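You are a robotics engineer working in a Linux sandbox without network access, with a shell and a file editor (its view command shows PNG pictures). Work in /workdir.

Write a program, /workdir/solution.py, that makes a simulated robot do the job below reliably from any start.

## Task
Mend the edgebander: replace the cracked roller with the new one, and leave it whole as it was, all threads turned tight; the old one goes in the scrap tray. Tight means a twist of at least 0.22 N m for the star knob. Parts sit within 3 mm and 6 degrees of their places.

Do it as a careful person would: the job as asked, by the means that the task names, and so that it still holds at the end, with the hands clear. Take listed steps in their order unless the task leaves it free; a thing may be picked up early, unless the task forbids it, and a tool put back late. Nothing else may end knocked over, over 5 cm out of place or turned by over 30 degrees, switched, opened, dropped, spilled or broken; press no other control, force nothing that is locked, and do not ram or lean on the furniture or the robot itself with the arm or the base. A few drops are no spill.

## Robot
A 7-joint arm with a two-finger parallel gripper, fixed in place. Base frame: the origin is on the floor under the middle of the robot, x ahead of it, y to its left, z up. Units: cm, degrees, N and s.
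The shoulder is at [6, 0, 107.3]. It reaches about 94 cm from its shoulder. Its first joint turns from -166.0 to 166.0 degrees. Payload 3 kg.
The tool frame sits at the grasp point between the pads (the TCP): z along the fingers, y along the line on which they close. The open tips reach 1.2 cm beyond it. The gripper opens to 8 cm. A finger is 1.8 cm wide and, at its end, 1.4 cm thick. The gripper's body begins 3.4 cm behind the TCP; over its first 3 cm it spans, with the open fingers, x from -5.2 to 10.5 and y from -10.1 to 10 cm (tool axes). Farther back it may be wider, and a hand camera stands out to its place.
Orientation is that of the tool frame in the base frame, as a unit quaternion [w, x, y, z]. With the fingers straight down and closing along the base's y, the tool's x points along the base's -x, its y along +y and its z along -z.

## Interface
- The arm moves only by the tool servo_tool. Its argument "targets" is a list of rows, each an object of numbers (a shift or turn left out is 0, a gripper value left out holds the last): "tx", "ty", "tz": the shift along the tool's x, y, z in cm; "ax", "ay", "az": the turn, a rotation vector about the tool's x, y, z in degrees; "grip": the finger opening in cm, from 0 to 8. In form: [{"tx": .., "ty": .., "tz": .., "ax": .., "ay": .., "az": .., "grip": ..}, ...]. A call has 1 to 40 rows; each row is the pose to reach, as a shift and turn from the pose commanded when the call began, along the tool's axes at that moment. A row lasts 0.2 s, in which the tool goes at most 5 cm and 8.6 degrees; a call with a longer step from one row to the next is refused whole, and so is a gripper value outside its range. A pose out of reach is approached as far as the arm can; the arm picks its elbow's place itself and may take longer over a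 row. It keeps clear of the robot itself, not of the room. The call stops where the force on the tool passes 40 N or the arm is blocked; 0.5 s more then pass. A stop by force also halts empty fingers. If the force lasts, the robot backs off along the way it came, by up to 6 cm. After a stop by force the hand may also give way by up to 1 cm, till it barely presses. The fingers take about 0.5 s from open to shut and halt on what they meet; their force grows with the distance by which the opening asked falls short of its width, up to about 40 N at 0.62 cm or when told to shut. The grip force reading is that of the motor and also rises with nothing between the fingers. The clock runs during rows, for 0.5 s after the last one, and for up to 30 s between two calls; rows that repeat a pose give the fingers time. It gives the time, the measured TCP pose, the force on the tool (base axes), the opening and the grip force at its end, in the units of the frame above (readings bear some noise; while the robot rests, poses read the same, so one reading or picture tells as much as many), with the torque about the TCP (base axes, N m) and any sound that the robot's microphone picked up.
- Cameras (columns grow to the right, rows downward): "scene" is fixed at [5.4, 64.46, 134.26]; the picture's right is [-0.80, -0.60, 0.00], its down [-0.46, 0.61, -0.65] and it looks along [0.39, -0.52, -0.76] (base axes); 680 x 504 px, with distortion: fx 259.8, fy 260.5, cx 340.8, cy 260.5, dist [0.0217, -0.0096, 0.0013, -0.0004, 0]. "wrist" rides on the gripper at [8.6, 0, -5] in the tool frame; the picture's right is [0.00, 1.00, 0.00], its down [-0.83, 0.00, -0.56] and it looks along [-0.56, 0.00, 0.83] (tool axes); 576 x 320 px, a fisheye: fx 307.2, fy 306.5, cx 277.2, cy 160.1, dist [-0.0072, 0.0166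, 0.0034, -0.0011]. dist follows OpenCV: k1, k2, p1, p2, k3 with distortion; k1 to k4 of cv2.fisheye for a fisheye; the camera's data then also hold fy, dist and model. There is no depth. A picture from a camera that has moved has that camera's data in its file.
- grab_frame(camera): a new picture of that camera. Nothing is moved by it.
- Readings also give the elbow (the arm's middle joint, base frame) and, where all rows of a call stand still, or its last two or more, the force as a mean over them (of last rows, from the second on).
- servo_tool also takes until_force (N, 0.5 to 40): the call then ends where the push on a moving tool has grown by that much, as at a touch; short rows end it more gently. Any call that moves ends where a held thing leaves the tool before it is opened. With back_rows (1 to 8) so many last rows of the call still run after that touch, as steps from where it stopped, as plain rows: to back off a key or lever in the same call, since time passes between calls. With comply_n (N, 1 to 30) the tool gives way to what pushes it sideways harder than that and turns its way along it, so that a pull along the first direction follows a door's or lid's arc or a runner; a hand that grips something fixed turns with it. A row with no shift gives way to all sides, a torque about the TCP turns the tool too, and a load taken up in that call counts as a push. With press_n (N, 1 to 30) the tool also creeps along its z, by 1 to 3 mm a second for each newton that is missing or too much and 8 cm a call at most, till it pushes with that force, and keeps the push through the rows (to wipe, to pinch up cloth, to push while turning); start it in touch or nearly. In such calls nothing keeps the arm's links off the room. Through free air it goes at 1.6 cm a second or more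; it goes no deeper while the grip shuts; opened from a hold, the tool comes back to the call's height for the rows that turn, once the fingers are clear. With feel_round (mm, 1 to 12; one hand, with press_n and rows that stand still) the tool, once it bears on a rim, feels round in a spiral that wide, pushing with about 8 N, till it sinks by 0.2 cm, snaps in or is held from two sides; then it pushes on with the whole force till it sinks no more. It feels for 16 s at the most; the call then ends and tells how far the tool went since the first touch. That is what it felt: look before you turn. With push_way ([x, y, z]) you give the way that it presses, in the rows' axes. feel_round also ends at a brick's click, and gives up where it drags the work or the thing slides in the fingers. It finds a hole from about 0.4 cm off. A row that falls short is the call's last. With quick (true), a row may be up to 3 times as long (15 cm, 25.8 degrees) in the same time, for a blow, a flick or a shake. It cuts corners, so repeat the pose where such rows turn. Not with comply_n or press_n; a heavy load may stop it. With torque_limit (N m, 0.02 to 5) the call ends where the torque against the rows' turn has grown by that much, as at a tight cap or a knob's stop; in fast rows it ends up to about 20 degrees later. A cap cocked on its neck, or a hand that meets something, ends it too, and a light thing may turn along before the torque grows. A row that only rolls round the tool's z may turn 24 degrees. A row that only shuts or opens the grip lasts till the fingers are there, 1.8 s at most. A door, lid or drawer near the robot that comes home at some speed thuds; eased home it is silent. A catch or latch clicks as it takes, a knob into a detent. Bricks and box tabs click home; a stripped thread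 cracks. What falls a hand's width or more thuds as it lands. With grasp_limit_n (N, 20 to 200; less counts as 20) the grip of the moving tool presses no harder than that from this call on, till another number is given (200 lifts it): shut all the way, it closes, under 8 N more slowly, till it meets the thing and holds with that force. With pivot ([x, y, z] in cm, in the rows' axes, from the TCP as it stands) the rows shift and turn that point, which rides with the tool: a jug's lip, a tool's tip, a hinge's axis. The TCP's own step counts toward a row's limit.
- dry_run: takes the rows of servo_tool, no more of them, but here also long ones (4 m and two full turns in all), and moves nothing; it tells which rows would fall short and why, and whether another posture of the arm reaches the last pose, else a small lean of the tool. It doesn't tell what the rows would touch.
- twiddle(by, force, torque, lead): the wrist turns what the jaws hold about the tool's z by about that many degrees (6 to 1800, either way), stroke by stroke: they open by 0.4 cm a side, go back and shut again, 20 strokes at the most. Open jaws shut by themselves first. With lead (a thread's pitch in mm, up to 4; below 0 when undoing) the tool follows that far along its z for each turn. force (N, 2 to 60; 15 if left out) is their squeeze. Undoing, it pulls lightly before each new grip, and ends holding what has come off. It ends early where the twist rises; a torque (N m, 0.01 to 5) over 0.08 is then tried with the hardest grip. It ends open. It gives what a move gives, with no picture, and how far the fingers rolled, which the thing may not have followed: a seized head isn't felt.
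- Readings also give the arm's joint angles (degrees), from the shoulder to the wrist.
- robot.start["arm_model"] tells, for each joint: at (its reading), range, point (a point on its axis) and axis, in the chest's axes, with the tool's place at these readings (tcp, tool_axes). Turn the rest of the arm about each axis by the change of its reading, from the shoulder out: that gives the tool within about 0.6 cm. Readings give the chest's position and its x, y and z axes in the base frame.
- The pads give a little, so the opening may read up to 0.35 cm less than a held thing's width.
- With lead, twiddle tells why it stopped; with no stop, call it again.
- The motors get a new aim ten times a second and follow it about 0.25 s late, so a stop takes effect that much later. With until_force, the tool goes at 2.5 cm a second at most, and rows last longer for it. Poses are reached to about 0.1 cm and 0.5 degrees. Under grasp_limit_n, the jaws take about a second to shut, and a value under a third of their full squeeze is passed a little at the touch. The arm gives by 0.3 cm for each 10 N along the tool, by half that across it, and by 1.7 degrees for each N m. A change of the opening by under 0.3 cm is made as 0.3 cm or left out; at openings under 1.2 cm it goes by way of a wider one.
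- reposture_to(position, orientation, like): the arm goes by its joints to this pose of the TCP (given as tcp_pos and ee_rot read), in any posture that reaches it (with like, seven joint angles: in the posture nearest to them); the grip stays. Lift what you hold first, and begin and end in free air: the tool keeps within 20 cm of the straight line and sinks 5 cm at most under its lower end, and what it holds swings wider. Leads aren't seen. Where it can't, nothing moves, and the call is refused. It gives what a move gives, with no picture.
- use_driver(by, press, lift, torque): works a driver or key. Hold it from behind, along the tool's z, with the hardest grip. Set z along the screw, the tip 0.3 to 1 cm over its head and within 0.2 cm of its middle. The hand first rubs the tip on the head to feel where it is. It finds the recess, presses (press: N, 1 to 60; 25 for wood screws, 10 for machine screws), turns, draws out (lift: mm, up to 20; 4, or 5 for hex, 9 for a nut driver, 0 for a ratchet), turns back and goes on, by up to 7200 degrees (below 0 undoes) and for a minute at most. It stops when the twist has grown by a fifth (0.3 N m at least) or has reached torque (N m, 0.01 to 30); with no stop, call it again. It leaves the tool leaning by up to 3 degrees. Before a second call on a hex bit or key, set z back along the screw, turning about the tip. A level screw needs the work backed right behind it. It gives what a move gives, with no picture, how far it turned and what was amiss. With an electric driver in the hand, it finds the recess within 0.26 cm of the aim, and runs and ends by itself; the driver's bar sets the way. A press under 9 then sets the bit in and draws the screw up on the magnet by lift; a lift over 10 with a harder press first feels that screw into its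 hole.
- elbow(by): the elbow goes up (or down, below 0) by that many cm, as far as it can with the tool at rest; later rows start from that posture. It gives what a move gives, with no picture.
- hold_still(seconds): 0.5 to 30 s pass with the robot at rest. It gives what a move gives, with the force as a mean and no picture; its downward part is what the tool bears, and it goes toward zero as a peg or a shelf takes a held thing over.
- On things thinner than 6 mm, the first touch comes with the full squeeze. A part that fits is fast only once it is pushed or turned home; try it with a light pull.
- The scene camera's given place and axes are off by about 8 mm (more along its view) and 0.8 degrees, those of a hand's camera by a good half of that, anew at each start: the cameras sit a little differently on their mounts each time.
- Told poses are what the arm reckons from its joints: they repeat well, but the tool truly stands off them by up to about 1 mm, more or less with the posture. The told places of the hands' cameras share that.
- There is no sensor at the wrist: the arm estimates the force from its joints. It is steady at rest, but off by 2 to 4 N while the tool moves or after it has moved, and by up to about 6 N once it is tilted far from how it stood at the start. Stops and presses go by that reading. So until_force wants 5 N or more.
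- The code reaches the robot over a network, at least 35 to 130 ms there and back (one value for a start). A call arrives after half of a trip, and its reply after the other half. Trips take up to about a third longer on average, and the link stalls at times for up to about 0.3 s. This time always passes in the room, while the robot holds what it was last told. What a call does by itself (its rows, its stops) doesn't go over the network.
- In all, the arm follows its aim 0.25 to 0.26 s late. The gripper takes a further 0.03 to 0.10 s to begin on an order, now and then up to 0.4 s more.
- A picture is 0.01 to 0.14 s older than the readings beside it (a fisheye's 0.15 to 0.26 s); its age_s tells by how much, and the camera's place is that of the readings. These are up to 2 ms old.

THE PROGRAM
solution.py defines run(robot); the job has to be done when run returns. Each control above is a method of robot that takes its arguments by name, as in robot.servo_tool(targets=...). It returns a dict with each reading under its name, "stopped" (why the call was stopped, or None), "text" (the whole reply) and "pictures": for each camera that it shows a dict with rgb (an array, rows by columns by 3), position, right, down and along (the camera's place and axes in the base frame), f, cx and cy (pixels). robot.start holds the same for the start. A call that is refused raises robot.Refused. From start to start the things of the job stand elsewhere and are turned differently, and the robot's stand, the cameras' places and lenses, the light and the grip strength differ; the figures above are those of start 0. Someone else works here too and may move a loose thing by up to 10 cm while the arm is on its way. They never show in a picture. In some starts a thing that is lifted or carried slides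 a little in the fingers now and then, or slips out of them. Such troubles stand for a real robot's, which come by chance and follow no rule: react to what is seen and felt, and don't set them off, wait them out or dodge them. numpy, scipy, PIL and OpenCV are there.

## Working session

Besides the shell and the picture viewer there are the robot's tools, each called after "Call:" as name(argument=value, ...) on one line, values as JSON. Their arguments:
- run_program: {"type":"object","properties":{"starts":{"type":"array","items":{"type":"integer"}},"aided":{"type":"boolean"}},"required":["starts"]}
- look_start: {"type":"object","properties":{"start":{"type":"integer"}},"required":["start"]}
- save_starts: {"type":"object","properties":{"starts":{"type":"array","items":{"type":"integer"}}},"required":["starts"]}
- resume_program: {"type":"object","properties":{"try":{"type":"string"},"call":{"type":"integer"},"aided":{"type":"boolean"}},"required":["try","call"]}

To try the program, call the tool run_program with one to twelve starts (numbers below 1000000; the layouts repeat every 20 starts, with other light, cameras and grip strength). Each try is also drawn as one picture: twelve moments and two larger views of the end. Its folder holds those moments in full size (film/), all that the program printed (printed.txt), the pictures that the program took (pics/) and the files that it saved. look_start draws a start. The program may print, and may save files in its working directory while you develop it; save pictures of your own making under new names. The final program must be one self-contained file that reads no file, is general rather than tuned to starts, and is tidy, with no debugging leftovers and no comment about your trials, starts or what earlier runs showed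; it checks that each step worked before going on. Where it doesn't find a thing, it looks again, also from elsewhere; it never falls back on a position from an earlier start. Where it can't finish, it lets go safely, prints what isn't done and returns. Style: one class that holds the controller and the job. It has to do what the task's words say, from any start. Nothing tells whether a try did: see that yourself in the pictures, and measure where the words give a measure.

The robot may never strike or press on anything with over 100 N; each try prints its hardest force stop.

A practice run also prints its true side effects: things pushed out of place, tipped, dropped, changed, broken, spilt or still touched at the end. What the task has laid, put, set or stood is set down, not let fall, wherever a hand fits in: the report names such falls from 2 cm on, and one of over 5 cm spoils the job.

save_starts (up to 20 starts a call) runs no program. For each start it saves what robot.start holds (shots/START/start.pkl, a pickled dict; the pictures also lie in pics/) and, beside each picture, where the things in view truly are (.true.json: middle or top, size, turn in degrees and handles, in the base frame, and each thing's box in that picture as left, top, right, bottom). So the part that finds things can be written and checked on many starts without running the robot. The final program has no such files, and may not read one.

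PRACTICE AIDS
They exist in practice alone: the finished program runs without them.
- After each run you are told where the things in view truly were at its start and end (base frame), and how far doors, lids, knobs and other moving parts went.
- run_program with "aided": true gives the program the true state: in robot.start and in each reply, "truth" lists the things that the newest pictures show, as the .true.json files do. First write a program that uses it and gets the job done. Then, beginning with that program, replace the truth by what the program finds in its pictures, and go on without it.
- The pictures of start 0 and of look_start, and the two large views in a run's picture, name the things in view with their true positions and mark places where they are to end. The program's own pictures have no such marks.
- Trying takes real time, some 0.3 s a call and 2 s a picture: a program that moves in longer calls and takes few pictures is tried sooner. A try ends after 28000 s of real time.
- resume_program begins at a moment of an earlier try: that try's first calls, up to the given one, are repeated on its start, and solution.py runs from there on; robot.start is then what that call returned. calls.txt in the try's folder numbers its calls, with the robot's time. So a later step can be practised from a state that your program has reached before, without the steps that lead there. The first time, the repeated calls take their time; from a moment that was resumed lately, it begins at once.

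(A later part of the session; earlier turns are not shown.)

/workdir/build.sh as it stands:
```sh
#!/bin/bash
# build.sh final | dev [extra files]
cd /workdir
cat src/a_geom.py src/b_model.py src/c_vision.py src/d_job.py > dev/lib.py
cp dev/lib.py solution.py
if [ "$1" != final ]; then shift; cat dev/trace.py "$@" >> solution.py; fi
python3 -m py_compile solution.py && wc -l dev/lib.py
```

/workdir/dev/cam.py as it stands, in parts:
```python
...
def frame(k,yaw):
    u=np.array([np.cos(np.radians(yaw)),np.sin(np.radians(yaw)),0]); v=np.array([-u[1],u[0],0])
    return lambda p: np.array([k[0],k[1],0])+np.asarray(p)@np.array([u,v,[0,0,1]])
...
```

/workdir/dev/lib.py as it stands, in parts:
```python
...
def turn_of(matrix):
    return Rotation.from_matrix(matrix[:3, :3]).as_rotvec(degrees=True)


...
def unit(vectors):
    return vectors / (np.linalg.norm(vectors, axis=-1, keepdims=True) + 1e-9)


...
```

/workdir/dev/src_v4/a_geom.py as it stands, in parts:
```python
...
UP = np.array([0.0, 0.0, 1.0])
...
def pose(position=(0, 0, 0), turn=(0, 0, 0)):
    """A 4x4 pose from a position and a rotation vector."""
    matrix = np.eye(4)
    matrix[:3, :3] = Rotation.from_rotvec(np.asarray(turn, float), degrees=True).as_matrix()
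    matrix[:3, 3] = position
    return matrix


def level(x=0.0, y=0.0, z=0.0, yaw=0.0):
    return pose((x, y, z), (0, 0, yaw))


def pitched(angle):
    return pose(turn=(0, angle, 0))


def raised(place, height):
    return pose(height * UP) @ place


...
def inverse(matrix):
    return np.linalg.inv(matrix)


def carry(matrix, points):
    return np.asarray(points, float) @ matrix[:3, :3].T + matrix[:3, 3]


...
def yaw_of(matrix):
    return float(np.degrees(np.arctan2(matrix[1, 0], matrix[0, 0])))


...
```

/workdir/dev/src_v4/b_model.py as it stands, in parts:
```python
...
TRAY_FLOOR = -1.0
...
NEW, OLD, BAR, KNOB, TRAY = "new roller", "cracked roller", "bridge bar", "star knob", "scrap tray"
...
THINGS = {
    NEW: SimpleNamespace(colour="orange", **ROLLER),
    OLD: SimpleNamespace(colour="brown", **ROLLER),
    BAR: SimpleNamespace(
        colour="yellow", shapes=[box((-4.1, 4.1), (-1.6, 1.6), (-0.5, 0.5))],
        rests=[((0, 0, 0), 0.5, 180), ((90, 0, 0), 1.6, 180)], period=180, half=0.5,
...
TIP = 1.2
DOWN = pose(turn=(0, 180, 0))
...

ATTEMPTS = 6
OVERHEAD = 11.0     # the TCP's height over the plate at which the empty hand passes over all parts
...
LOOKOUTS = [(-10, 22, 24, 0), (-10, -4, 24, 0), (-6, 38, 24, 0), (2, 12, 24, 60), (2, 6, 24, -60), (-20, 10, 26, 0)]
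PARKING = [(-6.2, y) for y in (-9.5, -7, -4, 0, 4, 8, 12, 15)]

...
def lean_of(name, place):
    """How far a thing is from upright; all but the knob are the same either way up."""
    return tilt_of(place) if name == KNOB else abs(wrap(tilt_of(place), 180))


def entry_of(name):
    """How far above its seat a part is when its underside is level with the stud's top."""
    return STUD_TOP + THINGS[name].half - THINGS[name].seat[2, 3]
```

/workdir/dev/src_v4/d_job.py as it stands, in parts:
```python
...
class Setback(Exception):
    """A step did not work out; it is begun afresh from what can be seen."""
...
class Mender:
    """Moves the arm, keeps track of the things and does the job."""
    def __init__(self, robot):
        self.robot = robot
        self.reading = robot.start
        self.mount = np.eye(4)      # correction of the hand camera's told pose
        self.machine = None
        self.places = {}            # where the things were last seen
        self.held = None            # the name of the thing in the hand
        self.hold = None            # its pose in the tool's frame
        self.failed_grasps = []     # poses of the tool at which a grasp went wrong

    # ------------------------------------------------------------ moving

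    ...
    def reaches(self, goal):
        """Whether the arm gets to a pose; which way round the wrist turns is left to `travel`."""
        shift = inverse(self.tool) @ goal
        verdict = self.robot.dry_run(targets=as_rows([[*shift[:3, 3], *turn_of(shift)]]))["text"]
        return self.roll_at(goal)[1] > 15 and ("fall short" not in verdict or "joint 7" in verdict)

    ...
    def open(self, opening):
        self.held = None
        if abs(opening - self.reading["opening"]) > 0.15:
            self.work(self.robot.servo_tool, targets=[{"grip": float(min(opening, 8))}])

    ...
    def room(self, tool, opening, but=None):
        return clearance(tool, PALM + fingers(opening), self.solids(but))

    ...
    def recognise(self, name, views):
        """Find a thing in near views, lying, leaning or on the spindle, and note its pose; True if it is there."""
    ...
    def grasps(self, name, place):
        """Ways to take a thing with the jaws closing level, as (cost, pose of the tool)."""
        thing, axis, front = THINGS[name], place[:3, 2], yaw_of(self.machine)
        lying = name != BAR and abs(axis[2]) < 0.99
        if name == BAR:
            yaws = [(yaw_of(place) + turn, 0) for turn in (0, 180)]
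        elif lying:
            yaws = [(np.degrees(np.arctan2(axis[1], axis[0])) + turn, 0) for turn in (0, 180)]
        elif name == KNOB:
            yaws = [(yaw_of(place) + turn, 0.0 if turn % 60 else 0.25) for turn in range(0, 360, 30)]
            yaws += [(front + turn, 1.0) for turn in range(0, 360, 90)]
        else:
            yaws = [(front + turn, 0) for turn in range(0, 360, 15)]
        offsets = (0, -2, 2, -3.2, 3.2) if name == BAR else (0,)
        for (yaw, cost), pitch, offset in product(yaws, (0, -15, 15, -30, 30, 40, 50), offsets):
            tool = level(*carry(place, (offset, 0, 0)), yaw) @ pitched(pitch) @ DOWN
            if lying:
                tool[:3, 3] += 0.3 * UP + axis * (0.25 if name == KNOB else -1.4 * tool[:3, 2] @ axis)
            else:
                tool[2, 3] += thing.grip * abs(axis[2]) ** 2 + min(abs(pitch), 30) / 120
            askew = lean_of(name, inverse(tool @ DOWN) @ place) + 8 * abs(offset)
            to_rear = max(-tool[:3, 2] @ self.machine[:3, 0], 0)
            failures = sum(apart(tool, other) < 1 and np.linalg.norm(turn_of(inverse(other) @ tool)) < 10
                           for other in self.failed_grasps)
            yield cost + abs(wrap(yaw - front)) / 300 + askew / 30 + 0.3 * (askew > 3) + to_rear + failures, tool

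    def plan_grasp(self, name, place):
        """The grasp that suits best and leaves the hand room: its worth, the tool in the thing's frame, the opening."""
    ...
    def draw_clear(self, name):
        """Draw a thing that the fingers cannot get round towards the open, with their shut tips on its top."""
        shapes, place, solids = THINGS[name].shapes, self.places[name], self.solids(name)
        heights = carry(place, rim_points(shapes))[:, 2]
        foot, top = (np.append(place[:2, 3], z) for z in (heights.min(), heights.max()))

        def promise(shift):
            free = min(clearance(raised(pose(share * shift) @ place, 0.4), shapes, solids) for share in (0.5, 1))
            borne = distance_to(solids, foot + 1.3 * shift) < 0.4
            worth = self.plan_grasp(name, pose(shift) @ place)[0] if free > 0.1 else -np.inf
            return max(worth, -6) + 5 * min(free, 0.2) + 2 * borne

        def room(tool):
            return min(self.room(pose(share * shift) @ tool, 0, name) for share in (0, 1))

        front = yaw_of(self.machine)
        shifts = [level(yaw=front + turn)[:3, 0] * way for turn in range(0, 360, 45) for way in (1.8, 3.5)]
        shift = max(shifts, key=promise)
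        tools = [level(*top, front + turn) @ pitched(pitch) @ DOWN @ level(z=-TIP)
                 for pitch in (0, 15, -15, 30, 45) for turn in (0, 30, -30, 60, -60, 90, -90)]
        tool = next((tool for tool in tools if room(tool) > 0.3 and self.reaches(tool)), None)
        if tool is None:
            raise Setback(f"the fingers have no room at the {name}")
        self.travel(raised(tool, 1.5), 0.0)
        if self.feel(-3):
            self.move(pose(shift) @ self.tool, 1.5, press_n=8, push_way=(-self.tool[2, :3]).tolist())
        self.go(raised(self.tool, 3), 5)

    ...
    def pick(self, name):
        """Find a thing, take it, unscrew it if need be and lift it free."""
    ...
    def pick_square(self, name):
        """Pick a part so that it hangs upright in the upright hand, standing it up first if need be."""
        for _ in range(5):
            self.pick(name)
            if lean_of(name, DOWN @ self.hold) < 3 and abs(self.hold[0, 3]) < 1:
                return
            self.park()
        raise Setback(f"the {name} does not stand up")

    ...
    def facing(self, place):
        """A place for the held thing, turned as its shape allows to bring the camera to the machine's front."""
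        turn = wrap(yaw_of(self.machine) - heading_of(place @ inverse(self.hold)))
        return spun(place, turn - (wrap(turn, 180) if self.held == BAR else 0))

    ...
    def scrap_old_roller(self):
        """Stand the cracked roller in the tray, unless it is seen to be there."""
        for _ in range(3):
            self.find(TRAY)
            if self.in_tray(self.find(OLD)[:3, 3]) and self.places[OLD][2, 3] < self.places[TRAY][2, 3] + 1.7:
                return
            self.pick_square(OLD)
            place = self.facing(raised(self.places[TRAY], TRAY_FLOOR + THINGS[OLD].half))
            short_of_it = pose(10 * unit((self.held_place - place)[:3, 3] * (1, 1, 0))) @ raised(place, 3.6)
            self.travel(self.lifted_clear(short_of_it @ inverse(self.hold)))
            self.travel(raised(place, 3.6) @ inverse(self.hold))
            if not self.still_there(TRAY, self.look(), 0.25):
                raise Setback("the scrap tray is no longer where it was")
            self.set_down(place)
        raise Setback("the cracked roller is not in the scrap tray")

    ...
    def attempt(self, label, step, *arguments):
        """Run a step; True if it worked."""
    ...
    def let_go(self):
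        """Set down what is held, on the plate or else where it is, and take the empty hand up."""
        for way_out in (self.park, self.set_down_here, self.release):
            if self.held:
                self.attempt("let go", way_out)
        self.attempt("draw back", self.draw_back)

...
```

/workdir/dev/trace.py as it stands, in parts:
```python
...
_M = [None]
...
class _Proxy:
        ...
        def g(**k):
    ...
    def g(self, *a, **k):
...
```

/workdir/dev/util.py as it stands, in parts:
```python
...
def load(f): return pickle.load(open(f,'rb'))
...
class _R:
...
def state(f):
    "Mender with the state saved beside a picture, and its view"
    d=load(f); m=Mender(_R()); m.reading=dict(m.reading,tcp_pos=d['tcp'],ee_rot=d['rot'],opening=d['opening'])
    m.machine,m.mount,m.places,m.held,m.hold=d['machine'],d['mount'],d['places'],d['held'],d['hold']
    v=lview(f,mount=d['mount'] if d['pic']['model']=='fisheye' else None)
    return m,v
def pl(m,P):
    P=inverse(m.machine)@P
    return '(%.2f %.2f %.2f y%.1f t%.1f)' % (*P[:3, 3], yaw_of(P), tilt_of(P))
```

View /tmp/a.png

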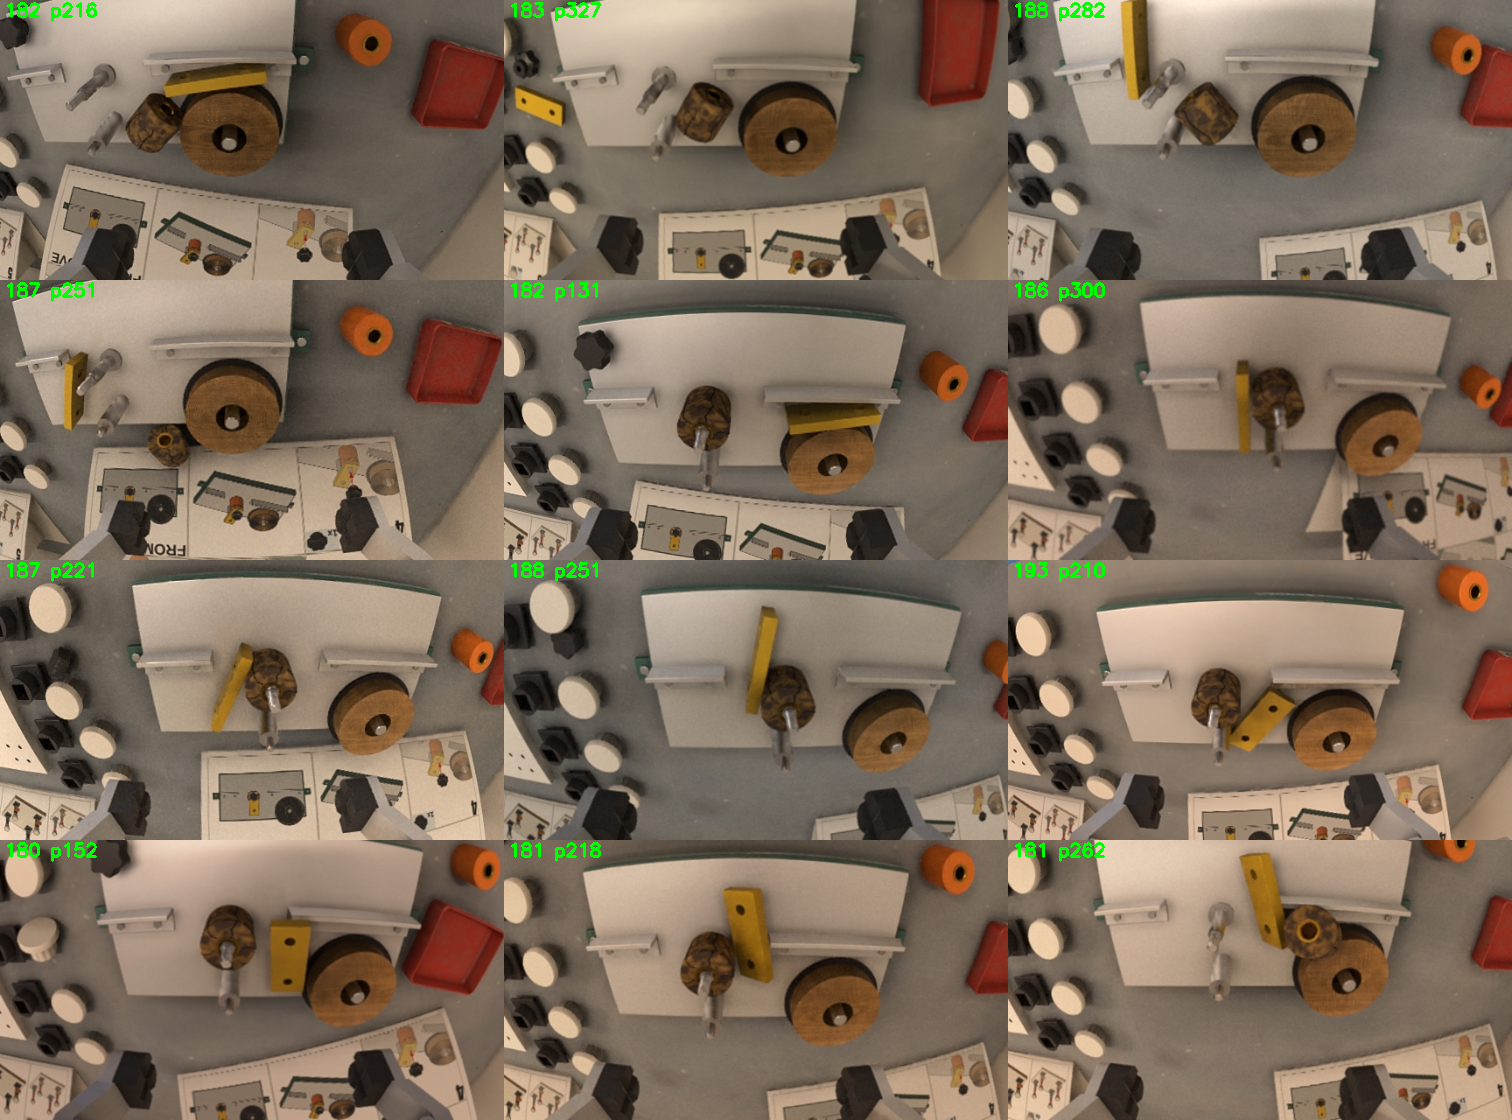

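```bash
cd /workdir/dev; cat > cases.py <<'E'
from util import *
def mk(x,y,z,yaw,turn): return level(x,y,z,yaw)@pose(turn=turn)
def case(name, P, others=()):
    m=Mender(_R()); m.machine=level(42,34,76.4,45); m.places={n:m.machine@p for n,p in others}
    m.places[name]=m.machine@P
    return m
def from_pics(s,n,name):
    m,v=state(f'/workdir/runs/029_start{s}/p{n:03d}.pkl')
    views=[state(f'/workdir/runs/029_start{s}/p{k:03d}.pkl')[1] for k in (n,n+1)]
    m.places.pop(name,None)
    ok=m.recognise(name,views)
    return m,ok
E
python3 - <<'E'
from cases import *
import time,pickle
out={}
for s,n,name in [(182,215,OLD),(183,326,OLD),(188,281,OLD),(187,250,OLD),(181,263,OLD),(182,132,BAR),(186,301,BAR),(187,222,BAR),(188,252,BAR),(193,211,BAR),(180,153,BAR),(181,219,BAR)]:
    m,ok=from_pics(s,n,name)
    print(s,n,name,ok,pl(m,m.places[name]) if ok else '', (inverse(m.machine)@m.places[name])[:3,2].round(2) if ok else '')
    if ok: out[s,name]=(m.machine,m.places)
pickle.dump(out,open('hard.pkl','wb'))
E
```

```text
182 215 cracked roller True (4.38 5.19 2.10 y-44.0 t90.0) [ 0.72 -0.69  0.  ]
183 326 cracked roller True (2.79 3.96 2.09 y-31.7 t90.0) [ 0.85 -0.52  0.  ]
188 281 cracked roller True (3.36 3.14 2.07 y35.8 t90.0) [0.81 0.58 0.  ]
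187 250 cracked roller True (11.10 4.63 0.26 y179.5 t120.1) [ 0.87  0.01 -0.5 ]
181 263 cracked roller False  
182 132 bridge bar False  
186 301 bridge bar True (1.62 -2.83 1.58 y0.6 t90.0) [ 0.01 -1.    0.  ]
187 222 bridge bar True (1.51 -3.41 1.58 y-22.2 t90.0) [-0.38 -0.93  0.  ]
188 252 bridge bar True (-2.85 -2.15 1.60 y171.0 t90.0) [0.16 0.99 0.  ]
193 211 bridge bar True (4.38 3.83 0.49 y-35.7 t0.0) [0. 0. 1.]
180 153 bridge bar True (2.37 5.28 2.26 y4.8 t17.7) [ 0.3  -0.06  0.95]
181 219 bridge bar True (-2.02 3.30 1.40 y10.1 t42.5) [ 0.12 -0.66  0.74]
```

```bash
cd /workdir/dev; cat > broad.py <<'E'
from cases import *
import pickle
H=pickle.load(open('hard.pkl','rb'))
for (s,name),(M,places) in H.items():
    m=Mender(_R()); m.machine=M; m.places={k:v for k,v in places.items() if k in (name,TRAY) or (name==BAR and k==OLD)}
    P=places[name]; ax=P[:3,2]; res=[]
    if name==OLD:
        a=np.degrees(np.arctan2(ax[1],ax[0]))
        for turn,pitch,h,off,dy in product((0,180,90,270),(0,-15,15,-30,30,45,-45),(0.3,0.9,1.5),(0,-1,1),(0,-12,12)):
            if turn%180==0 and h>1: continue
            if turn%180 and off: continue
            T=level(*(P[:3,3]+h*UP+off*ax),a+turn+dy)@pitched(pitch)@DOWN
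            res.append((min(m.room(raised(T,0.3),4.2+g,name) for g in (1,0)),turn,pitch,h,off,dy))
        res.sort(reverse=True)
        print(s,name,'side',[tuple(np.round(r,2).tolist()) for r in res if r[1]%180==0][:3])
        print('      side dy0',[tuple(np.round(r,2).tolist()) for r in res if r[1]%180==0 and r[5]==0][:3])
        print('      end',[tuple(np.round(r,2).tolist()) for r in res if r[1]%180 and r[5]==0][:3])
    else:
        w=1.0 if abs(ax[2])<0.3 else 3.2
        for turn,pitch,off,h in product((0,180),(0,-15,15,-30,30,45,-45,60),(0,-1,1,-2,2,-3.2,3.2,-4,4),(0.9,1.3) if w>2 else (0.9,1.8)):
            T=level(*(carry(P,(off,0,0))+h*UP),yaw_of(P)+turn)@pitched(pitch)@DOWN
            res.append((min(m.room(raised(T,0.3),w+g,name) for g in (1,0)),turn,pitch,off,h))
        res.sort(reverse=True)
        print(s,name,w,[tuple(np.round(r,2).tolist()) for r in res][:4])
E
time python3 broad.py
```

```text
Traceback (most recent call last):
  File "/workdir/dev/broad.py", line 5, in <module>
    m=Mender(_R()); m.machine=M; m.places={k:v for k,v in places.items() if k in (name,TRAY) or (name==BAR and k==OLD)}
             ^^
NameError: name '_R' is not defined

real	0m0.627s
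user	0m0.655s
sys	0m0.089s
```

```bash
cd /workdir/dev; sed -i 's/^from util import \*/from util import *\nfrom util import _R\nR0=_R/' cases.py; sed -i 's/_R()/R0()/' broad.py; time python3 broad.py
```

```text
182 cracked roller side [(0.16, 180.0, 15.0, 0.9, 0.0, -12.0), (0.16, 0.0, -15.0, 0.9, 0.0, -12.0), (0.13, 180.0, 30.0, 0.9, 0.0, -12.0)]
      side dy0 [(-0.2, 180.0, 0.0, 0.9, 1.0, 0.0), (-0.2, 0.0, 0.0, 0.9, 1.0, 0.0), (-0.21, 180.0, 30.0, 0.9, 1.0, 0.0)]
      end [(0.81, 270.0, -15.0, 1.5, 0.0, 0.0), (0.81, 90.0, 15.0, 1.5, 0.0, 0.0), (0.6, 270.0, 0.0, 1.5, 0.0, 0.0)]
183 cracked roller side [(0.14, 180.0, 15.0, 0.9, -1.0, -12.0), (0.14, 0.0, -15.0, 0.9, -1.0, -12.0), (0.02, 180.0, 30.0, 0.9, -1.0, -12.0)]
      side dy0 [(-0.26, 180.0, 0.0, 0.9, 1.0, 0.0), (-0.26, 0.0, 0.0, 0.9, 1.0, 0.0), (-0.32, 180.0, 15.0, 0.9, 0.0, 0.0)]
      end [(0.26, 90.0, 0.0, 1.5, 0.0, 0.0), (0.26, 270.0, 0.0, 1.5, 0.0, 0.0), (0.14, 90.0, 15.0, 1.5, 0.0, 0.0)]
188 cracked roller side [(0.12, 0.0, 15.0, 0.9, 1.0, 12.0), (0.12, 0.0, 15.0, 0.3, 1.0, 12.0), (0.12, 180.0, -15.0, 0.9, 1.0, 12.0)]
      side dy0 [(-0.44, 180.0, 0.0, 0.9, 1.0, 0.0), (-0.44, 180.0, 0.0, 0.3, 1.0, 0.0), (-0.44, 0.0, 0.0, 0.9, 1.0, 0.0)]
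      end [(-0.37, 90.0, 30.0, 1.5, 0.0, 0.0), (-0.37, 90.0, 45.0, 1.5, 0.0, 0.0), (-0.45, 270.0, 0.0, 0.9, 0.0, 0.0)]
187 cracked roller side [(1.61, 180.0, -15.0, 0.9, 1.0, -12.0), (1.61, 0.0, 15.0, 0.9, 1.0, -12.0), (1.52, 0.0, 45.0, 0.9, 1.0, -12.0)]
      side dy0 [(1.27, 180.0, -15.0, 0.9, 1.0, 0.0), (1.27, 0.0, 15.0, 0.9, 1.0, 0.0), (1.25, 180.0, -15.0, 0.3, 1.0, 0.0)]
      end [(0.7, 90.0, 0.0, 1.5, 0.0, 0.0), (0.7, 270.0, 0.0, 1.5, 0.0, 0.0), (0.68, 90.0, 15.0, 1.5, 0.0, 0.0)]
186 bridge bar 1.0 [(-0.39, 180.0, 0.0, 1.0, 1.8), (-0.39, 0.0, 0.0, 1.0, 1.8), (-0.49, 0.0, 45.0, 2.0, 1.8), (-0.49, 180.0, -45.0, 2.0, 1.8)]
187 bridge bar 1.0 [(1.2, 0.0, 45.0, 4.0, 1.8), (1.2, 0.0, 45.0, 4.0, 0.9), (1.06, 180.0, -30.0, 4.0, 1.8), (1.06, 180.0, -30.0, 4.0, 0.9)]
188 bridge bar 1.0 [(2.34, 0.0, 60.0, 4.0, 1.8), (2.33, 180.0, -15.0, 4.0, 1.8), (2.23, 0.0, 45.0, 4.0, 1.8), (2.23, 180.0, -30.0, 4.0, 1.8)]
193 bridge bar 3.2 [(-0.66, 0.0, 60.0, 4.0, 1.3), (-0.66, 0.0, 60.0, 4.0, 0.9), (-0.67, 0.0, 45.0, 4.0, 1.3), (-0.67, 0.0, 45.0, 4.0, 0.9)]
180 bridge bar 3.2 [(0.05, 180.0, -15.0, 0.0, 1.3), (0.05, 0.0, 15.0, 0.0, 1.3), (-0.02, 0.0, 15.0, 0.0, 0.9), (-0.02, 180.0, -15.0, 0.0, 0.9)]
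181 bridge bar 3.2 [(1.67, 180.0, 60.0, -4.0, 1.3), (1.57, 180.0, 45.0, -4.0, 1.3), (1.56, 180.0, 30.0, -4.0, 1.3), (1.56, 0.0, -30.0, -4.0, 1.3)]
real	0m37.469s
user	0m36.803s
sys	0m0.096s
```

```bash
cd /workdir; python3 - <<'E'
import re
def sub(path, old, new):
    s=open(path).read(); assert s.count(old)==1,(old,s.count(old)); open(path,'w').write(s.replace(old,new))
J='src/d_job.py'
sub('src/b_model.py',"(-9.5, -7, -4, 0, 4, 8, 12, 15)","(8, 12, 15, -4, 0, 4, -7, -9.5)")
sub('src/b_model.py',"ATTEMPTS = 6","ATTEMPTS = 8")
sub(J,"""        self.failed_grasps = []     # poses of the tool at which a grasp went wrong
""","""        self.failed_grasps = []     # poses of the tool at which a grasp went wrong
        self.drags = []             # points towards which things have been drawn
""")
sub(J,"""            yaws = [(yaw_of(place) + turn, 0) for turn in (0, 180)]
        elif lying:
            yaws = [(np.degrees(np.arctan2(axis[1], axis[0])) + turn, 0) for turn in (0, 180)]
""","""            yaws = [(yaw_of(place) + turn, 0) for turn in (0, 180) if abs(place[2, 1]) < 0.55]
        elif lying:
            turns = (0, 90, 180, 270) if name == OLD and abs(axis[2]) < 0.3 else (0, 180)
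            yaws = [(np.degrees(np.arctan2(axis[1], axis[0])) + turn, 0) for turn in turns]
""")
sub(J,"""                tool[:3, 3] += 0.3 * UP + axis * (0.25 if name == KNOB else -1.4 * tool[:3, 2] @ axis)
""","""                tool[:3, 3] += axis * (0.25 if name == KNOB else -1.4 * tool[:3, 2] @ axis)
                tool[2, 3] += thing.grip if by_ends(inverse(tool) @ place) else 0.3
""")
sub('src/b_model.py','''def entry_of(name):''','''def by_ends(hold):
    """Whether the jaws close along the axis of a thing that has this pose in the tool's frame."""
    return abs(hold[1, 2]) > 0.9


def entry_of(name):''')
sub(J,'''        """Draw a thing that the fingers cannot get round towards the open, with their shut tips on its top."""''',
'''        """With the shut tips on its top, draw a thing into the open, or tip a bar that stands on its edge."""''')
sub(J,"""            return max(worth, -6) + 5 * min(free, 0.2) + 2 * borne

        def room(tool):
            return min(self.room(pose(share * shift) @ tool, 0, name) for share in (0, 1))

        front = yaw_of(self.machine)
        shifts = [level(yaw=front + turn)[:3, 0] * way for turn in range(0, 360, 45) for way in (1.8, 3.5)]
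        shift = max(shifts, key=promise)
        tools = [level(*top, front + turn) @ pitched(pitch) @ DOWN @ level(z=-TIP)
                 for pitch in (0, 15, -15, 30, 45) for turn in (0, 30, -30, 60, -60, 90, -90)]
        tool = next((tool for tool in tools if room(tool) > 0.3 and self.reaches(tool)), None)
        if tool is None:
            raise Setback(f"the fingers have no room at the {name}")
        self.travel(raised(tool, 1.5), 0.0)
""","""            tipping = abs(unit(shift) @ place[:3, 2]) if name == BAR else 0
            repeats = sum(np.linalg.norm(foot + shift - aim) < 0.8 for aim in self.drags)
            return max(worth, -6) + 5 * min(free, 0.2) + 2 * borne + 2 * tipping - 2 * repeats

        def suits(shift, tool):
            return all(self.room(pose(share * shift) @ tool, 0, name) > 0.2 for share in (0, 1)) and self.reaches(tool)

        front = yaw_of(self.machine)
        shifts = [level(yaw=front + turn)[:3, 0] * way for turn in range(0, 360, 45) for way in (1.8, 3.5)]
        spots = [top + along * place[:3, 0] for along in ((0, -2.8, 2.8) if name == BAR else (0,))]
        tools = [level(*spot, front + turn) @ pitched(pitch) @ DOWN @ level(z=-TIP)
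                 for spot in spots for pitch in (0, 15, -15, 30, 45) for turn in (0, 30, -30, 60, -60, 90, -90)]
        ways = product(sorted(shifts, key=promise, reverse=True)[:4], tools)
        shift, tool = next((way for way in ways if suits(*way)), (None, None))
        if tool is None:
            raise Setback(f"the fingers have no room at the {name}")
        self.drags.append(foot + shift)
        self.travel(raised(tool, 1.5), 0.0)
""")
sub(J,'''        """Pick a part so that it hangs upright in the upright hand, standing it up first if need be."""
        for _ in range(5):
            self.pick(name)
            if lean_of(name, DOWN @ self.hold) < 3 and abs(self.hold[0, 3]) < 1:
''','''        """Pick a part so that it hangs square in the upright hand, standing it up first if need be."""
        for _ in range(5):
            self.pick(name)
            if by_ends(self.hold) or (lean_of(name, DOWN @ self.hold) < 3 and abs(self.hold[0, 3]) < 1):
''')
sub(J,'''        """Stand the cracked roller in the tray, unless it is seen to be there."""''','''        """Set the cracked roller down in the tray, unless it is seen to be there."""''')
sub(J,"""            place = self.facing(raised(self.places[TRAY], TRAY_FLOOR + THINGS[OLD].half))
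""","""            middle = raised(self.places[TRAY], TRAY_FLOOR + THINGS[OLD].half)
            place = self.facing(middle @ DOWN @ pose(turn=turn_of(self.hold)))
""")
E
./build.sh dev; awk 'length>120' dev/lib.py; cd dev; cat > plan_test.py <<'E'
from cases import *
import pickle,time
H=pickle.load(open('hard.pkl','rb'))
for (s,name),(M,places) in H.items():
    m=Mender(R0()); m.machine=M; m.places={k:v for k,v in places.items() if k in (name,TRAY) or (name==BAR and k==OLD)}
    t=time.time(); w,g,o=m.plan_grasp(name,places[name])
    if g is not None: print(s,name,'grasp %.2f'%w,pl(m,places[name]@g@DOWN),o,by_ends(inverse(g))); continue
    def travel(goal,opening=None):
        print(s,name,pl(m,places[name]),'drag to',carry(inverse(M),m.drags[-1]).round(1),'tool',pl(m,goal@DOWN),'%.0f s'%(time.time()-t)); raise Setback('')
    m.travel=travel
    for k in range(2):
        try: m.draw_clear(name)
        except Setback as e:
            if str(e): print(s,name,e,'%.0f s'%(time.time()-t)); break
E
python3 plan_test.py
```

```text
1173 dev/lib.py
182 cracked roller grasp -3.13 (4.38 5.19 3.55 y46.0 t15.0) 6.2 True
183 cracked roller grasp -3.35 (2.79 3.96 3.54 y58.3 t0.0) 5.2 True
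188 cracked roller (3.36 3.14 2.07 y35.8 t90.0) drag to [ 4.6  4.4 -0. ] tool (3.36 3.14 6.87 y0.0 t0.0) 4 s
188 cracked roller (3.36 3.14 2.07 y35.8 t90.0) drag to [ 2.1  4.4 -0. ] tool (3.36 3.14 6.87 y0.0 t0.0) 7 s
187 cracked roller grasp -2.81 (10.78 4.62 0.74 y0.7 t15.0) 5.2 False
186 bridge bar (1.62 -2.83 1.58 y0.6 t90.0) drag to [ 2.9 -4.1 -0. ] tool (1.62 -2.83 5.88 y-60.0 t0.0) 0 s
186 bridge bar (1.62 -2.83 1.58 y0.6 t90.0) drag to [ 0.4 -4.1 -0. ] tool (1.62 -2.83 5.88 y-60.0 t0.0) 0 s
187 bridge bar (1.51 -3.41 1.58 y-22.2 t90.0) drag to [ 2.8 -4.7 -0. ] tool (1.51 -3.41 5.88 y-60.0 t0.0) 0 s
187 bridge bar (1.51 -3.41 1.58 y-22.2 t90.0) drag to [-0.3 -3.4 -0. ] tool (1.51 -3.41 5.88 y90.0 t0.0) 0 s
188 bridge bar (-2.85 -2.15 1.60 y171.0 t90.0) drag to [-4.1 -3.4 -0. ] tool (-2.85 -2.15 5.90 y30.0 t0.0) 0 s
188 bridge bar (-2.85 -2.15 1.60 y171.0 t90.0) drag to [-1.6 -3.4 -0. ] tool (-2.85 -2.15 5.90 y60.0 t0.0) 0 s
193 bridge bar (4.38 3.83 0.49 y-35.7 t0.0) drag to [ 6.2  3.8 -0. ] tool (4.38 4.14 3.65 y90.0 t15.0) 2 s
193 bridge bar (4.38 3.83 0.49 y-35.7 t0.0) drag to [ 5.7  2.6 -0. ] tool (7.25 2.20 3.53 y-0.0 t30.0) 2 s
180 bridge bar (2.37 5.28 2.26 y4.8 t17.7) drag to [5.9 5.3 0.5] tool (2.37 5.28 6.76 y0.0 t0.0) 7 s
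180 bridge bar (2.37 5.28 2.26 y4.8 t17.7) drag to [5.9 5.3 0.5] tool (2.37 5.28 6.76 y0.0 t0.0) 12 s
181 bridge bar (-2.02 3.30 1.40 y10.1 t42.5) drag to [-3.8  3.3 -0.1] tool (-2.02 3.30 5.58 y-30.0 t0.0) 0 s
181 bridge bar (-2.02 3.30 1.40 y10.1 t42.5) drag to [-2.   6.8 -0.1] tool (-2.02 3.30 5.58 y-30.0 t0.0) 0 s
```

```bash
cd /workdir/dev; cat > mkresume.py <<'E'
from util import *
import re,sys
cases=eval(sys.argv[1]); run=sys.argv[2] if len(sys.argv)>2 else '029'
out=[]
for s,n,name in cases:
    d=load(f'/workdir/runs/{run}_start{s}/p{n:03d}.pkl')
    call=re.search(r'#(\d+) pic %d '%n,open(f'/workdir/runs/{run}_start{s}/log.txt').read()).group(1)
    print(s,n,name,'call',call)
    out.append((list(d['tcp']),name,d['machine'].tolist(),d['mount'].tolist(),{k:v.tolist() for k,v in d['places'].items()}))
open('resume_hard.py','w').write('''
_S=%r
def run(robot):
    m = Mender(_Proxy(robot)); _M[0] = m
    _, name, M, mount, places = min(_S, key=lambda s: np.linalg.norm(np.array(s[0]) - robot.start['tcp_pos']))
    m.machine, m.mount, m.places = np.array(M), np.array(mount), {k: np.array(v) for k, v in places.items()}
    for n in range(ATTEMPTS):
        if m.attempt('x', *((m.scrap_old_roller,) if name == OLD else (m.pick_square, name))):
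            print('RECOVERED', name, n + 1); break
        m.let_go()
    m.let_go()
'''%out)
E
python3 mkresume.py "[(182,214,OLD),(183,325,OLD),(188,280,OLD),(186,300,BAR),(187,221,BAR),(188,251,BAR),(193,210,BAR),(180,152,BAR),(181,218,BAR)]"; cd ..; ./build.sh dev dev/resume_hard.py
```

```text
182 214 cracked roller call 857
183 325 cracked roller call 896
188 280 cracked roller call 844
186 300 bridge bar call 805
187 221 bridge bar call 643
188 251 bridge bar call 688
193 210 bridge bar call 514
180 152 bridge bar call 675
181 218 bridge bar call 525
1173 dev/lib.py
```

Call:
resume_program(try="029_start188", call=688, aided=true)

```text
start 188: the program ran to its end; ended at 1432 s after 76 calls; force stops 0; side effects: none; picture: runs/037_start188/film.png
truly, at the start (base frame, cm): roller middle [60.2, 17.1, 76.1], turned 44.0 degrees; bridge bar middle [66.1, -11.0, 81.6], turned -90.0 degrees; star knob middle [63.6, -11.0, 83.2], turned -90.0 degrees; cracked roller middle [63.6, -11.0, 78.9], turned -90.0 degrees; scrap top [64.0, 29.0, 74.4], turned -90.0 degrees; screw foot middle [56.5, -31.8, 75.6], turned -90.0 degrees; screw foot middle [65.0, -31.8, 75.6], turned -90.0 degrees
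truly, at the end (base frame, cm): roller middle [60.2, 17.1, 76.1], turned 44.0 degrees; bridge bar middle [57.4, -15.0, 76.9], turned 110.0 degrees; star knob middle [58.9, -32.0, 75.1], turned 87.0 degrees; cracked roller middle [63.6, -11.0, 78.9], turned -88.0 degrees; scrap top [64.0, 29.0, 74.4], turned -90.0 degrees; screw foot middle [55.1, -31.9, 75.6], turned -88.0 degrees; screw foot middle [65.0, -31.9, 75.6], turned -90.0 degrees; screw foot middle [73.5, -31.8, 75.6], turned -90.0 degrees; leg socket middle [56.5, -40.2, 75.7], turned -96.0 degrees; leg socket middle [65.0, -40.2, 75.7], turned -92.0 degrees; screw foot middle [82.0, -31.8, 75.6], turned -90.0 degrees; leg socket middle [73.5, -40.2, 75.7], turned -88.0 degrees; leg socket middle [82.0, -40.2, 75.7], turned -84.0 degrees
Setback in the step 'x': the bridge bar lay too close to something.
Setback in the step 'x': the bridge bar lay too close to something.
Setback in the step 'x': the bridge bar lay too close to something.
RECOVERED bridge bar 4
```

Call:
resume_program(try="029_start183", call=896, aided=true)

```text
start 183: the program ran to its end; ended at 1713 s after 51 calls; force stops 0; side effects: lg foot was pushed out of place; picture: runs/038_start183/film.png
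truly, at the start (base frame, cm): roller middle [14.6, 43.3, 76.1], turned -104.0 degrees; bridge bar middle [40.4, 39.0, 81.6], turned -45.0 degrees; star knob middle [38.6, 37.2, 83.2], turned -45.0 degrees; cracked roller middle [38.6, 37.2, 78.9], turned -45.0 degrees; scrap top [12.7, 56.7, 74.4], turned -124.0 degrees; scrap tray middle [12.7, 56.7, 75.4], turned -124.0 degrees
truly, at the end (base frame, cm): roller middle [14.6, 43.3, 76.1], turned -104.0 degrees; bridge bar middle [54.1, 25.7, 74.5], turned 21.0 degrees; star knob middle [49.8, 21.9, 75.1], turned -14.0 degrees; cracked roller middle [12.6, 56.5, 76.4], turned -135.0 degrees; scrap top [12.7, 56.7, 74.4], turned -124.0 degrees; scrap tray middle [12.7, 56.7, 75.4], turned -124.0 degrees; edgebander leaflet middle [47.9, 69.7, 87.3], turned -39.0 degrees
RECOVERED cracked roller 1
```

Call:
resume_program(try="029_start186", call=805, aided=true)

```text
start 186: the program ran to its end; ended at 1739 s after 114 calls; force stops 0; side effects: eb knob on the floor; picture: runs/039_start186/film.png
truly, at the start (base frame, cm): roller middle [23.1, 58.7, 76.1], turned -168.0 degrees; bridge bar middle [43.9, 42.5, 81.6], turned -45.0 degrees; star knob middle [42.1, 40.7, 83.2], turned -45.0 degrees; cracked roller middle [42.1, 40.7, 78.9], turned -45.0 degrees; scrap top [14.1, 69.3, 74.4], turned -45.0 degrees; screw foot middle [51.8, 21.0, 75.6], turned -45.0 degrees; screw foot middle [57.8, 27.0, 75.6], turned -45.0 degrees; screw foot middle [63.9, 33.0, 75.6], turned -45.0 degrees; leg socket middle [57.8, 15.1, 75.7], turned -51.0 degrees; leg socket middle [63.8, 21.1, 75.7], turned -47.0 degrees; screw foot middle [69.9, 39.0, 75.6], turned -45.0 degrees;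 leg socket middle [69.8, 27.1, 75.7], turned -43.0 degrees
truly, at the end (base frame, cm): roller middle [23.1, 58.7, 76.1], turned -168.0 degrees; bridge bar middle [40.6, 33.5, 76.9], turned -25.0 degrees; star knob middle [27.7, 27.0, 1.1], turned 179.0 degrees; cracked roller middle [42.1, 40.8, 78.9], turned -47.0 degrees; scrap top [14.1, 69.3, 74.4], turned -45.0 degrees; screw foot middle [51.8, 21.0, 75.6], turned -45.0 degrees; screw foot middle [57.8, 27.0, 75.6], turned -45.0 degrees; screw foot middle [63.9, 33.0, 75.6], turned -45.0 degrees; leg socket middle [57.8, 15.1, 75.7], turned -51.0 degrees; leg socket middle [63.8, 21.1, 75.7], turned -47.0 degrees; screw foot middle [69.9, 39.0, 75.6], turned -45.0 degrees; leg socket middle [69.8, 27.1, 75.7], turned -43.0 degrees; leg socket middle [75.8, 33.1, 75.7], turned -39.0 degrees; edgebander leaflet middle [36.8, 76.4, 87.3], turned -50.0 degrees
Setback in the step 'x': the bridge bar lay too close to something.
Setback in the step 'x': the bridge bar lay too close to something.
Setback in the step 'x': the bridge bar lay too close to something.
Setback in the step 'x': the bridge bar lay too close to something.
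RECOVERED bridge bar 5
```

```bash
cd /workdir; for r in 037_start188 039_start186; do echo == $r; grep -o "TRUE bridge bar \[[^]]*\] y[-0-9]* t[0-9]*\|^draw_clear.*\|plan_grasp.*\|'press_n.*F\[[^]]*\]\|SETBACK.*missed.*" runs/$r/log.txt | sed "s/'press_n.*}/drag/" | grep -v "^draw_clear\|plan_grasp none"| cut -c1-120; done; grep -c . runs/038_start183/log.txt; grep -o "(.* y.* t[0-9.]*) o" runs/038_start183/log.txt | awk '{print $2}' | sort -n | head -1
```

```text
== 037_start188
TRUE bridge bar [-2.83 -2.    1.54] y-99 t90
drag (-3.96 -3.39 4.43 y30.1 t0.2) o0.00 F[1.3, 0.2, 9.2]
TRUE bridge bar [-4.03 -3.2   1.54] y-162 t90
drag (-6.47 -1.05 4.41 y-0.3 t0.2) o0.00 F[0.8, -1.8, 7.9]
TRUE bridge bar [-6.54 -0.81  1.54] y-97 t90
drag (-6.59 2.42 3.12 y-0.3 t0.1) o0.00 F[1.5, 1.0, 0.2]
TRUE bridge bar [-6.64 -0.11  0.44] y179 t0
plan_grasp [(-6.67 -0.28 1.39 y-0.8 t0.0) 5.20]
== 039_start186
TRUE bridge bar [ 1.54 -2.92  1.56] y-91 t90
drag (2.91 -4.02 4.40 y-60.3 t0.3) o0.00 F[-1.7, -0.3, 7.8]
TRUE bridge bar [ 2.81 -4.05  1.56] y-179 t90
drag (4.23 -2.88 4.39 y60.0 t0.2) o0.00 F[2.0, -3.3, 7.2]
TRUE bridge bar [ 4.01 -2.84  1.56] y-90 t90
drag (6.70 -5.15 4.38 y59.8 t0.2) o0.00 F[-0.1, -1.5, 7.7]
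TRUE bridge bar [ 6.49 -5.32  1.56] y-89 t90
drag (6.56 -1.81 2.48 y-30.0 t0.2) o0.00 F[2.3, -1.0, -0.6]
TRUE bridge bar [ 6.49 -4.47  0.46] y-6 t0
plan_grasp [(8.55 -4.68 1.37 y-5.8 t0.0) 5.20]
TRUE bridge bar [-6.25  7.97  0.46] y0 t0
plan_grasp [(-6.28 8.04 1.36 y-0.1 t0.0) 5.20]
92
-0.38
```

Call:
resume_program(try="029_start193", call=514, aided=true)

```text
start 193: the program ran to its end; ended at 1230 s after 84 calls; force stops 0; side effects: eb knob on the floor; picture: runs/040_start193/film.png
truly, at the start (base frame, cm): roller middle [19.8, 46.5, 76.1], turned 120.0 degrees; bridge bar middle [47.4, 39.0, 81.6], turned -45.0 degrees; star knob middle [45.7, 37.2, 83.2], turned -45.0 degrees; cracked roller middle [45.7, 37.2, 78.9], turned -45.0 degrees; scrap top [17.7, 65.8, 74.4], turned -45.0 degrees; scrap tray middle [17.7, 65.8, 75.4], turned -45.0 degrees
truly, at the end (base frame, cm): roller middle [19.8, 46.5, 76.1], turned 120.0 degrees; bridge bar middle [38.4, 35.5, 76.9], turned -65.0 degrees; star knob middle [-19.0, 55.4, 1.1], turned -132.0 degrees; cracked roller middle [45.7, 37.2, 78.9], turned -46.0 degrees; scrap top [17.7, 65.8, 74.4], turned -45.0 degrees; screw foot middle [55.4, 17.5, 75.6], turned -45.0 degrees; screw foot middle [61.4, 23.5, 75.6], turned -45.0 degrees; screw foot middle [67.4, 29.5, 75.6], turned -45.0 degrees; leg socket middle [61.3, 11.6, 75.7], turned -51.0 degrees; edgebander leaflet middle [55.2, 67.9, 87.3], turned -39.0 degrees; leg socket middle [67.3, 17.6, 75.7], turned -47.0 degrees; screw foot middle [73.4, 35.5, 75.6], turned -45.0 degrees; leg socket middle [73.3, 23.6, 75.7], turned -43.0 degrees; scrap tray middle [17.7, 65.8, 75.4], turned -45.0 degrees; leg socket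 middle [79.3, 29.6, 75.7], turned -39.0 degrees
Setback in the step 'x': the bridge bar lay too close to something.
Setback in the step 'x': the bridge bar lay too close to something.
RECOVERED bridge bar 3
```

Call:
resume_program(try="029_start181", call=525, aided=true)

```text
start 181: the program ran to its end; ended at 1270 s after 100 calls; force stops 0; side effects: none; picture: runs/041_start181/film.png
truly, at the start (base frame, cm): roller middle [12.5, 42.8, 76.1], turned -105.0 degrees; bridge bar middle [36.8, 35.4, 81.6], turned -45.0 degrees; star knob middle [35.1, 33.7, 83.2], turned -45.0 degrees; cracked roller middle [35.1, 33.7, 78.9], turned -45.0 degrees; scrap top [7.1, 62.2, 74.4], turned -45.0 degrees; screw foot middle [50.8, 19.9, 75.6], turned -45.0 degrees; screw foot middle [56.8, 26.0, 75.6], turned -45.0 degrees; screw foot middle [44.8, 13.9, 75.6], turned -45.0 degrees; leg socket middle [56.7, 14.0, 75.7], turned -47.0 degrees; screw foot middle [62.8, 32.0, 75.6], turned -45.0 degrees; leg socket middle [62.7, 20.0, 75.7], turned -43.0 degrees; leg socket middle [50.7, 8.0, 75.7], turned -51.0 degrees; leg socket middle [68.7, 26.0, 75.7], turned -39.0 degrees
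truly, at the end (base frame, cm): roller middle [12.5, 42.8, 76.1], turned -105.0 degrees; bridge bar middle [31.4, 34.7, 77.8], turned -35.0 degrees; star knob middle [41.6, 5.8, 75.1], turned -163.0 degrees; cracked roller middle [35.1, 33.6, 78.9], turned -50.0 degrees; scrap top [7.1, 62.2, 74.4], turned -45.0 degrees; screw foot middle [50.8, 19.9, 75.6], turned -45.0 degrees; screw foot middle [45.4, 13.6, 75.6], turned -37.0 degrees; screw foot middle [56.8, 26.0, 75.6], turned -45.0 degrees; screw foot middle [62.8, 32.0, 75.6], turned -45.0 degrees; leg socket middle [50.7, 8.0, 75.7], turned -51.0 degrees; leg socket middle [56.7, 14.0, 75.7], turned -47.0 degrees; leg socket middle [62.7, 20.0, 75.7], turned -43.0 degrees; scrap tray middle [7.1, 62.2, 75.4], turned -45.0 degrees; leg socket middle [68.7, 26.0, 75.7], turned -39.0 degrees; edgebander leaflet middle [37.1, 76.5, 87.3], turned -35.0 degrees
Setback in the step 'x': the bridge bar lay too close to something.
Setback in the step 'x': the bridge bar lay too close to something.
Setback in the step 'x': the bridge bar lay too close to something.
Setback in the step 'x': the bridge bar lay too close to something.
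Setback in the step 'x': the bridge bar lay too close to something.
Setback in the step 'x': the bridge bar lay too close to something.
Setback in the step 'x': the bridge bar lay too close to something.
Setback in the step 'x': the bridge bar lay too close to something.
```

Call:
resume_program(try="029_start180", call=675, aided=true)

```text
start 180: the program ran to its end; ended at 1398 s after 109 calls; force stops 1, the hardest at 40 N; side effects: lg foot tipped; lg foot was pushed out of place; picture: runs/042_start180/film.png
truly, at the start (base frame, cm): roller middle [14.8, 56.3, 76.1], turned -36.0 degrees; bridge bar middle [40.4, 46.0, 81.6], turned -45.0 degrees; star knob middle [38.6, 44.3, 83.2], turned -45.0 degrees; cracked roller middle [38.6, 44.3, 78.9], turned -45.0 degrees; scrap top [21.0, 65.1, 74.4], turned 125.0 degrees; screw foot middle [48.3, 24.5, 75.6], turned -45.0 degrees; screw foot middle [54.3, 30.5, 75.6], turned -45.0 degrees; leg socket middle [54.2, 18.6, 75.7], turned -51.0 degrees
truly, at the end (base frame, cm): roller middle [14.8, 56.3, 76.1], turned -36.0 degrees; bridge bar middle [31.3, 42.8, 76.9], turned 115.0 degrees; star knob middle [40.4, 32.3, 77.5], turned -41.0 degrees; cracked roller middle [38.6, 44.3, 78.9], turned -45.0 degrees; scrap top [21.0, 65.1, 74.4], turned 125.0 degrees; screw foot middle [48.3, 24.5, 75.6], turned -45.0 degrees; scrap tray middle [21.0, 65.1, 75.4], turned 125.0 degrees; screw foot middle [54.7, 29.5, 76.1], turned -62.0 degrees; screw foot middle [60.3, 36.6, 75.6], turned -45.0 degrees; edgebander leaflet middle [48.4, 73.8, 87.3], turned -27.0 degrees; leg socket middle [54.2, 18.6, 75.7], turned -51.0 degrees; leg socket middle [60.2, 24.6, 75.7], turned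 -47.0 degrees; screw foot middle [66.3, 42.6, 75.6], turned -45.0 degrees; leg socket middle [66.3, 30.6, 75.7], turned -43.0 degrees; leg socket middle [72.3, 36.6, 75.7], turned -39.0 degrees
Setback in the step 'x': the bridge bar lay too close to something.
Setback in the step 'x': the bridge bar lay too close to something.
Setback in the step 'x': the bridge bar lay too close to something.
RECOVERED bridge bar 4
```

Call:
resume_program(try="029_start188", call=844, aided=true)

```text
start 188: the program ran to its end; ended at 1804 s after 154 calls; force stops 2, the hardest at 40 N; side effects: none; picture: runs/043_start188/film.png
truly, at the start (base frame, cm): roller middle [60.2, 17.1, 76.1], turned 44.0 degrees; bridge bar middle [66.1, -11.0, 81.6], turned -90.0 degrees; star knob middle [63.6, -11.0, 83.2], turned -90.0 degrees; cracked roller middle [63.6, -11.0, 78.9], turned -90.0 degrees; scrap top [64.0, 29.0, 74.4], turned -90.0 degrees; screw foot middle [56.5, -31.8, 75.6], turned -90.0 degrees; screw foot middle [65.0, -31.8, 75.6], turned -90.0 degrees
truly, at the end (base frame, cm): roller middle [60.2, 17.1, 76.1], turned 44.0 degrees; bridge bar middle [60.8, -13.5, 78.0], turned 162.0 degrees; star knob middle [58.9, -32.0, 75.1], turned 87.0 degrees; cracked roller middle [67.3, -7.2, 78.5], turned -53.0 degrees; scrap top [64.0, 29.0, 74.4], turned -90.0 degrees; screw foot middle [73.5, -31.8, 75.6], turned -90.0 degrees; screw foot middle [65.0, -31.9, 75.6], turned -90.0 degrees; screw foot middle [82.0, -31.8, 75.6], turned -90.0 degrees; screw foot middle [55.1, -31.9, 75.6], turned -88.0 degrees; leg socket middle [73.5, -40.2, 75.7], turned -88.0 degrees; leg socket middle [65.0, -40.2, 75.7], turned -92.0 degrees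; leg socket middle [82.0, -40.2, 75.7], turned -84.0 degrees; edgebander leaflet middle [97.8, 19.1, 87.3], turned -84.0 degrees; scrap tray middle [64.0, 29.0, 75.4], turned -90.0 degrees
Setback in the step 'x': the cracked roller lay too close to something.
Setback in the step 'x': the cracked roller lay too close to something.
Setback in the step 'x': the cracked roller lay too close to something.
Setback in the step 'x': the cracked roller lay too close to something.
Setback in the step 'x': the cracked roller lay too close to something.
Setback in the step 'x': the cracked roller lay too close to something.
Setback in the step 'x': the cracked roller lay too close to something.
Setback in the step 'x': the cracked roller lay too close to something.
```

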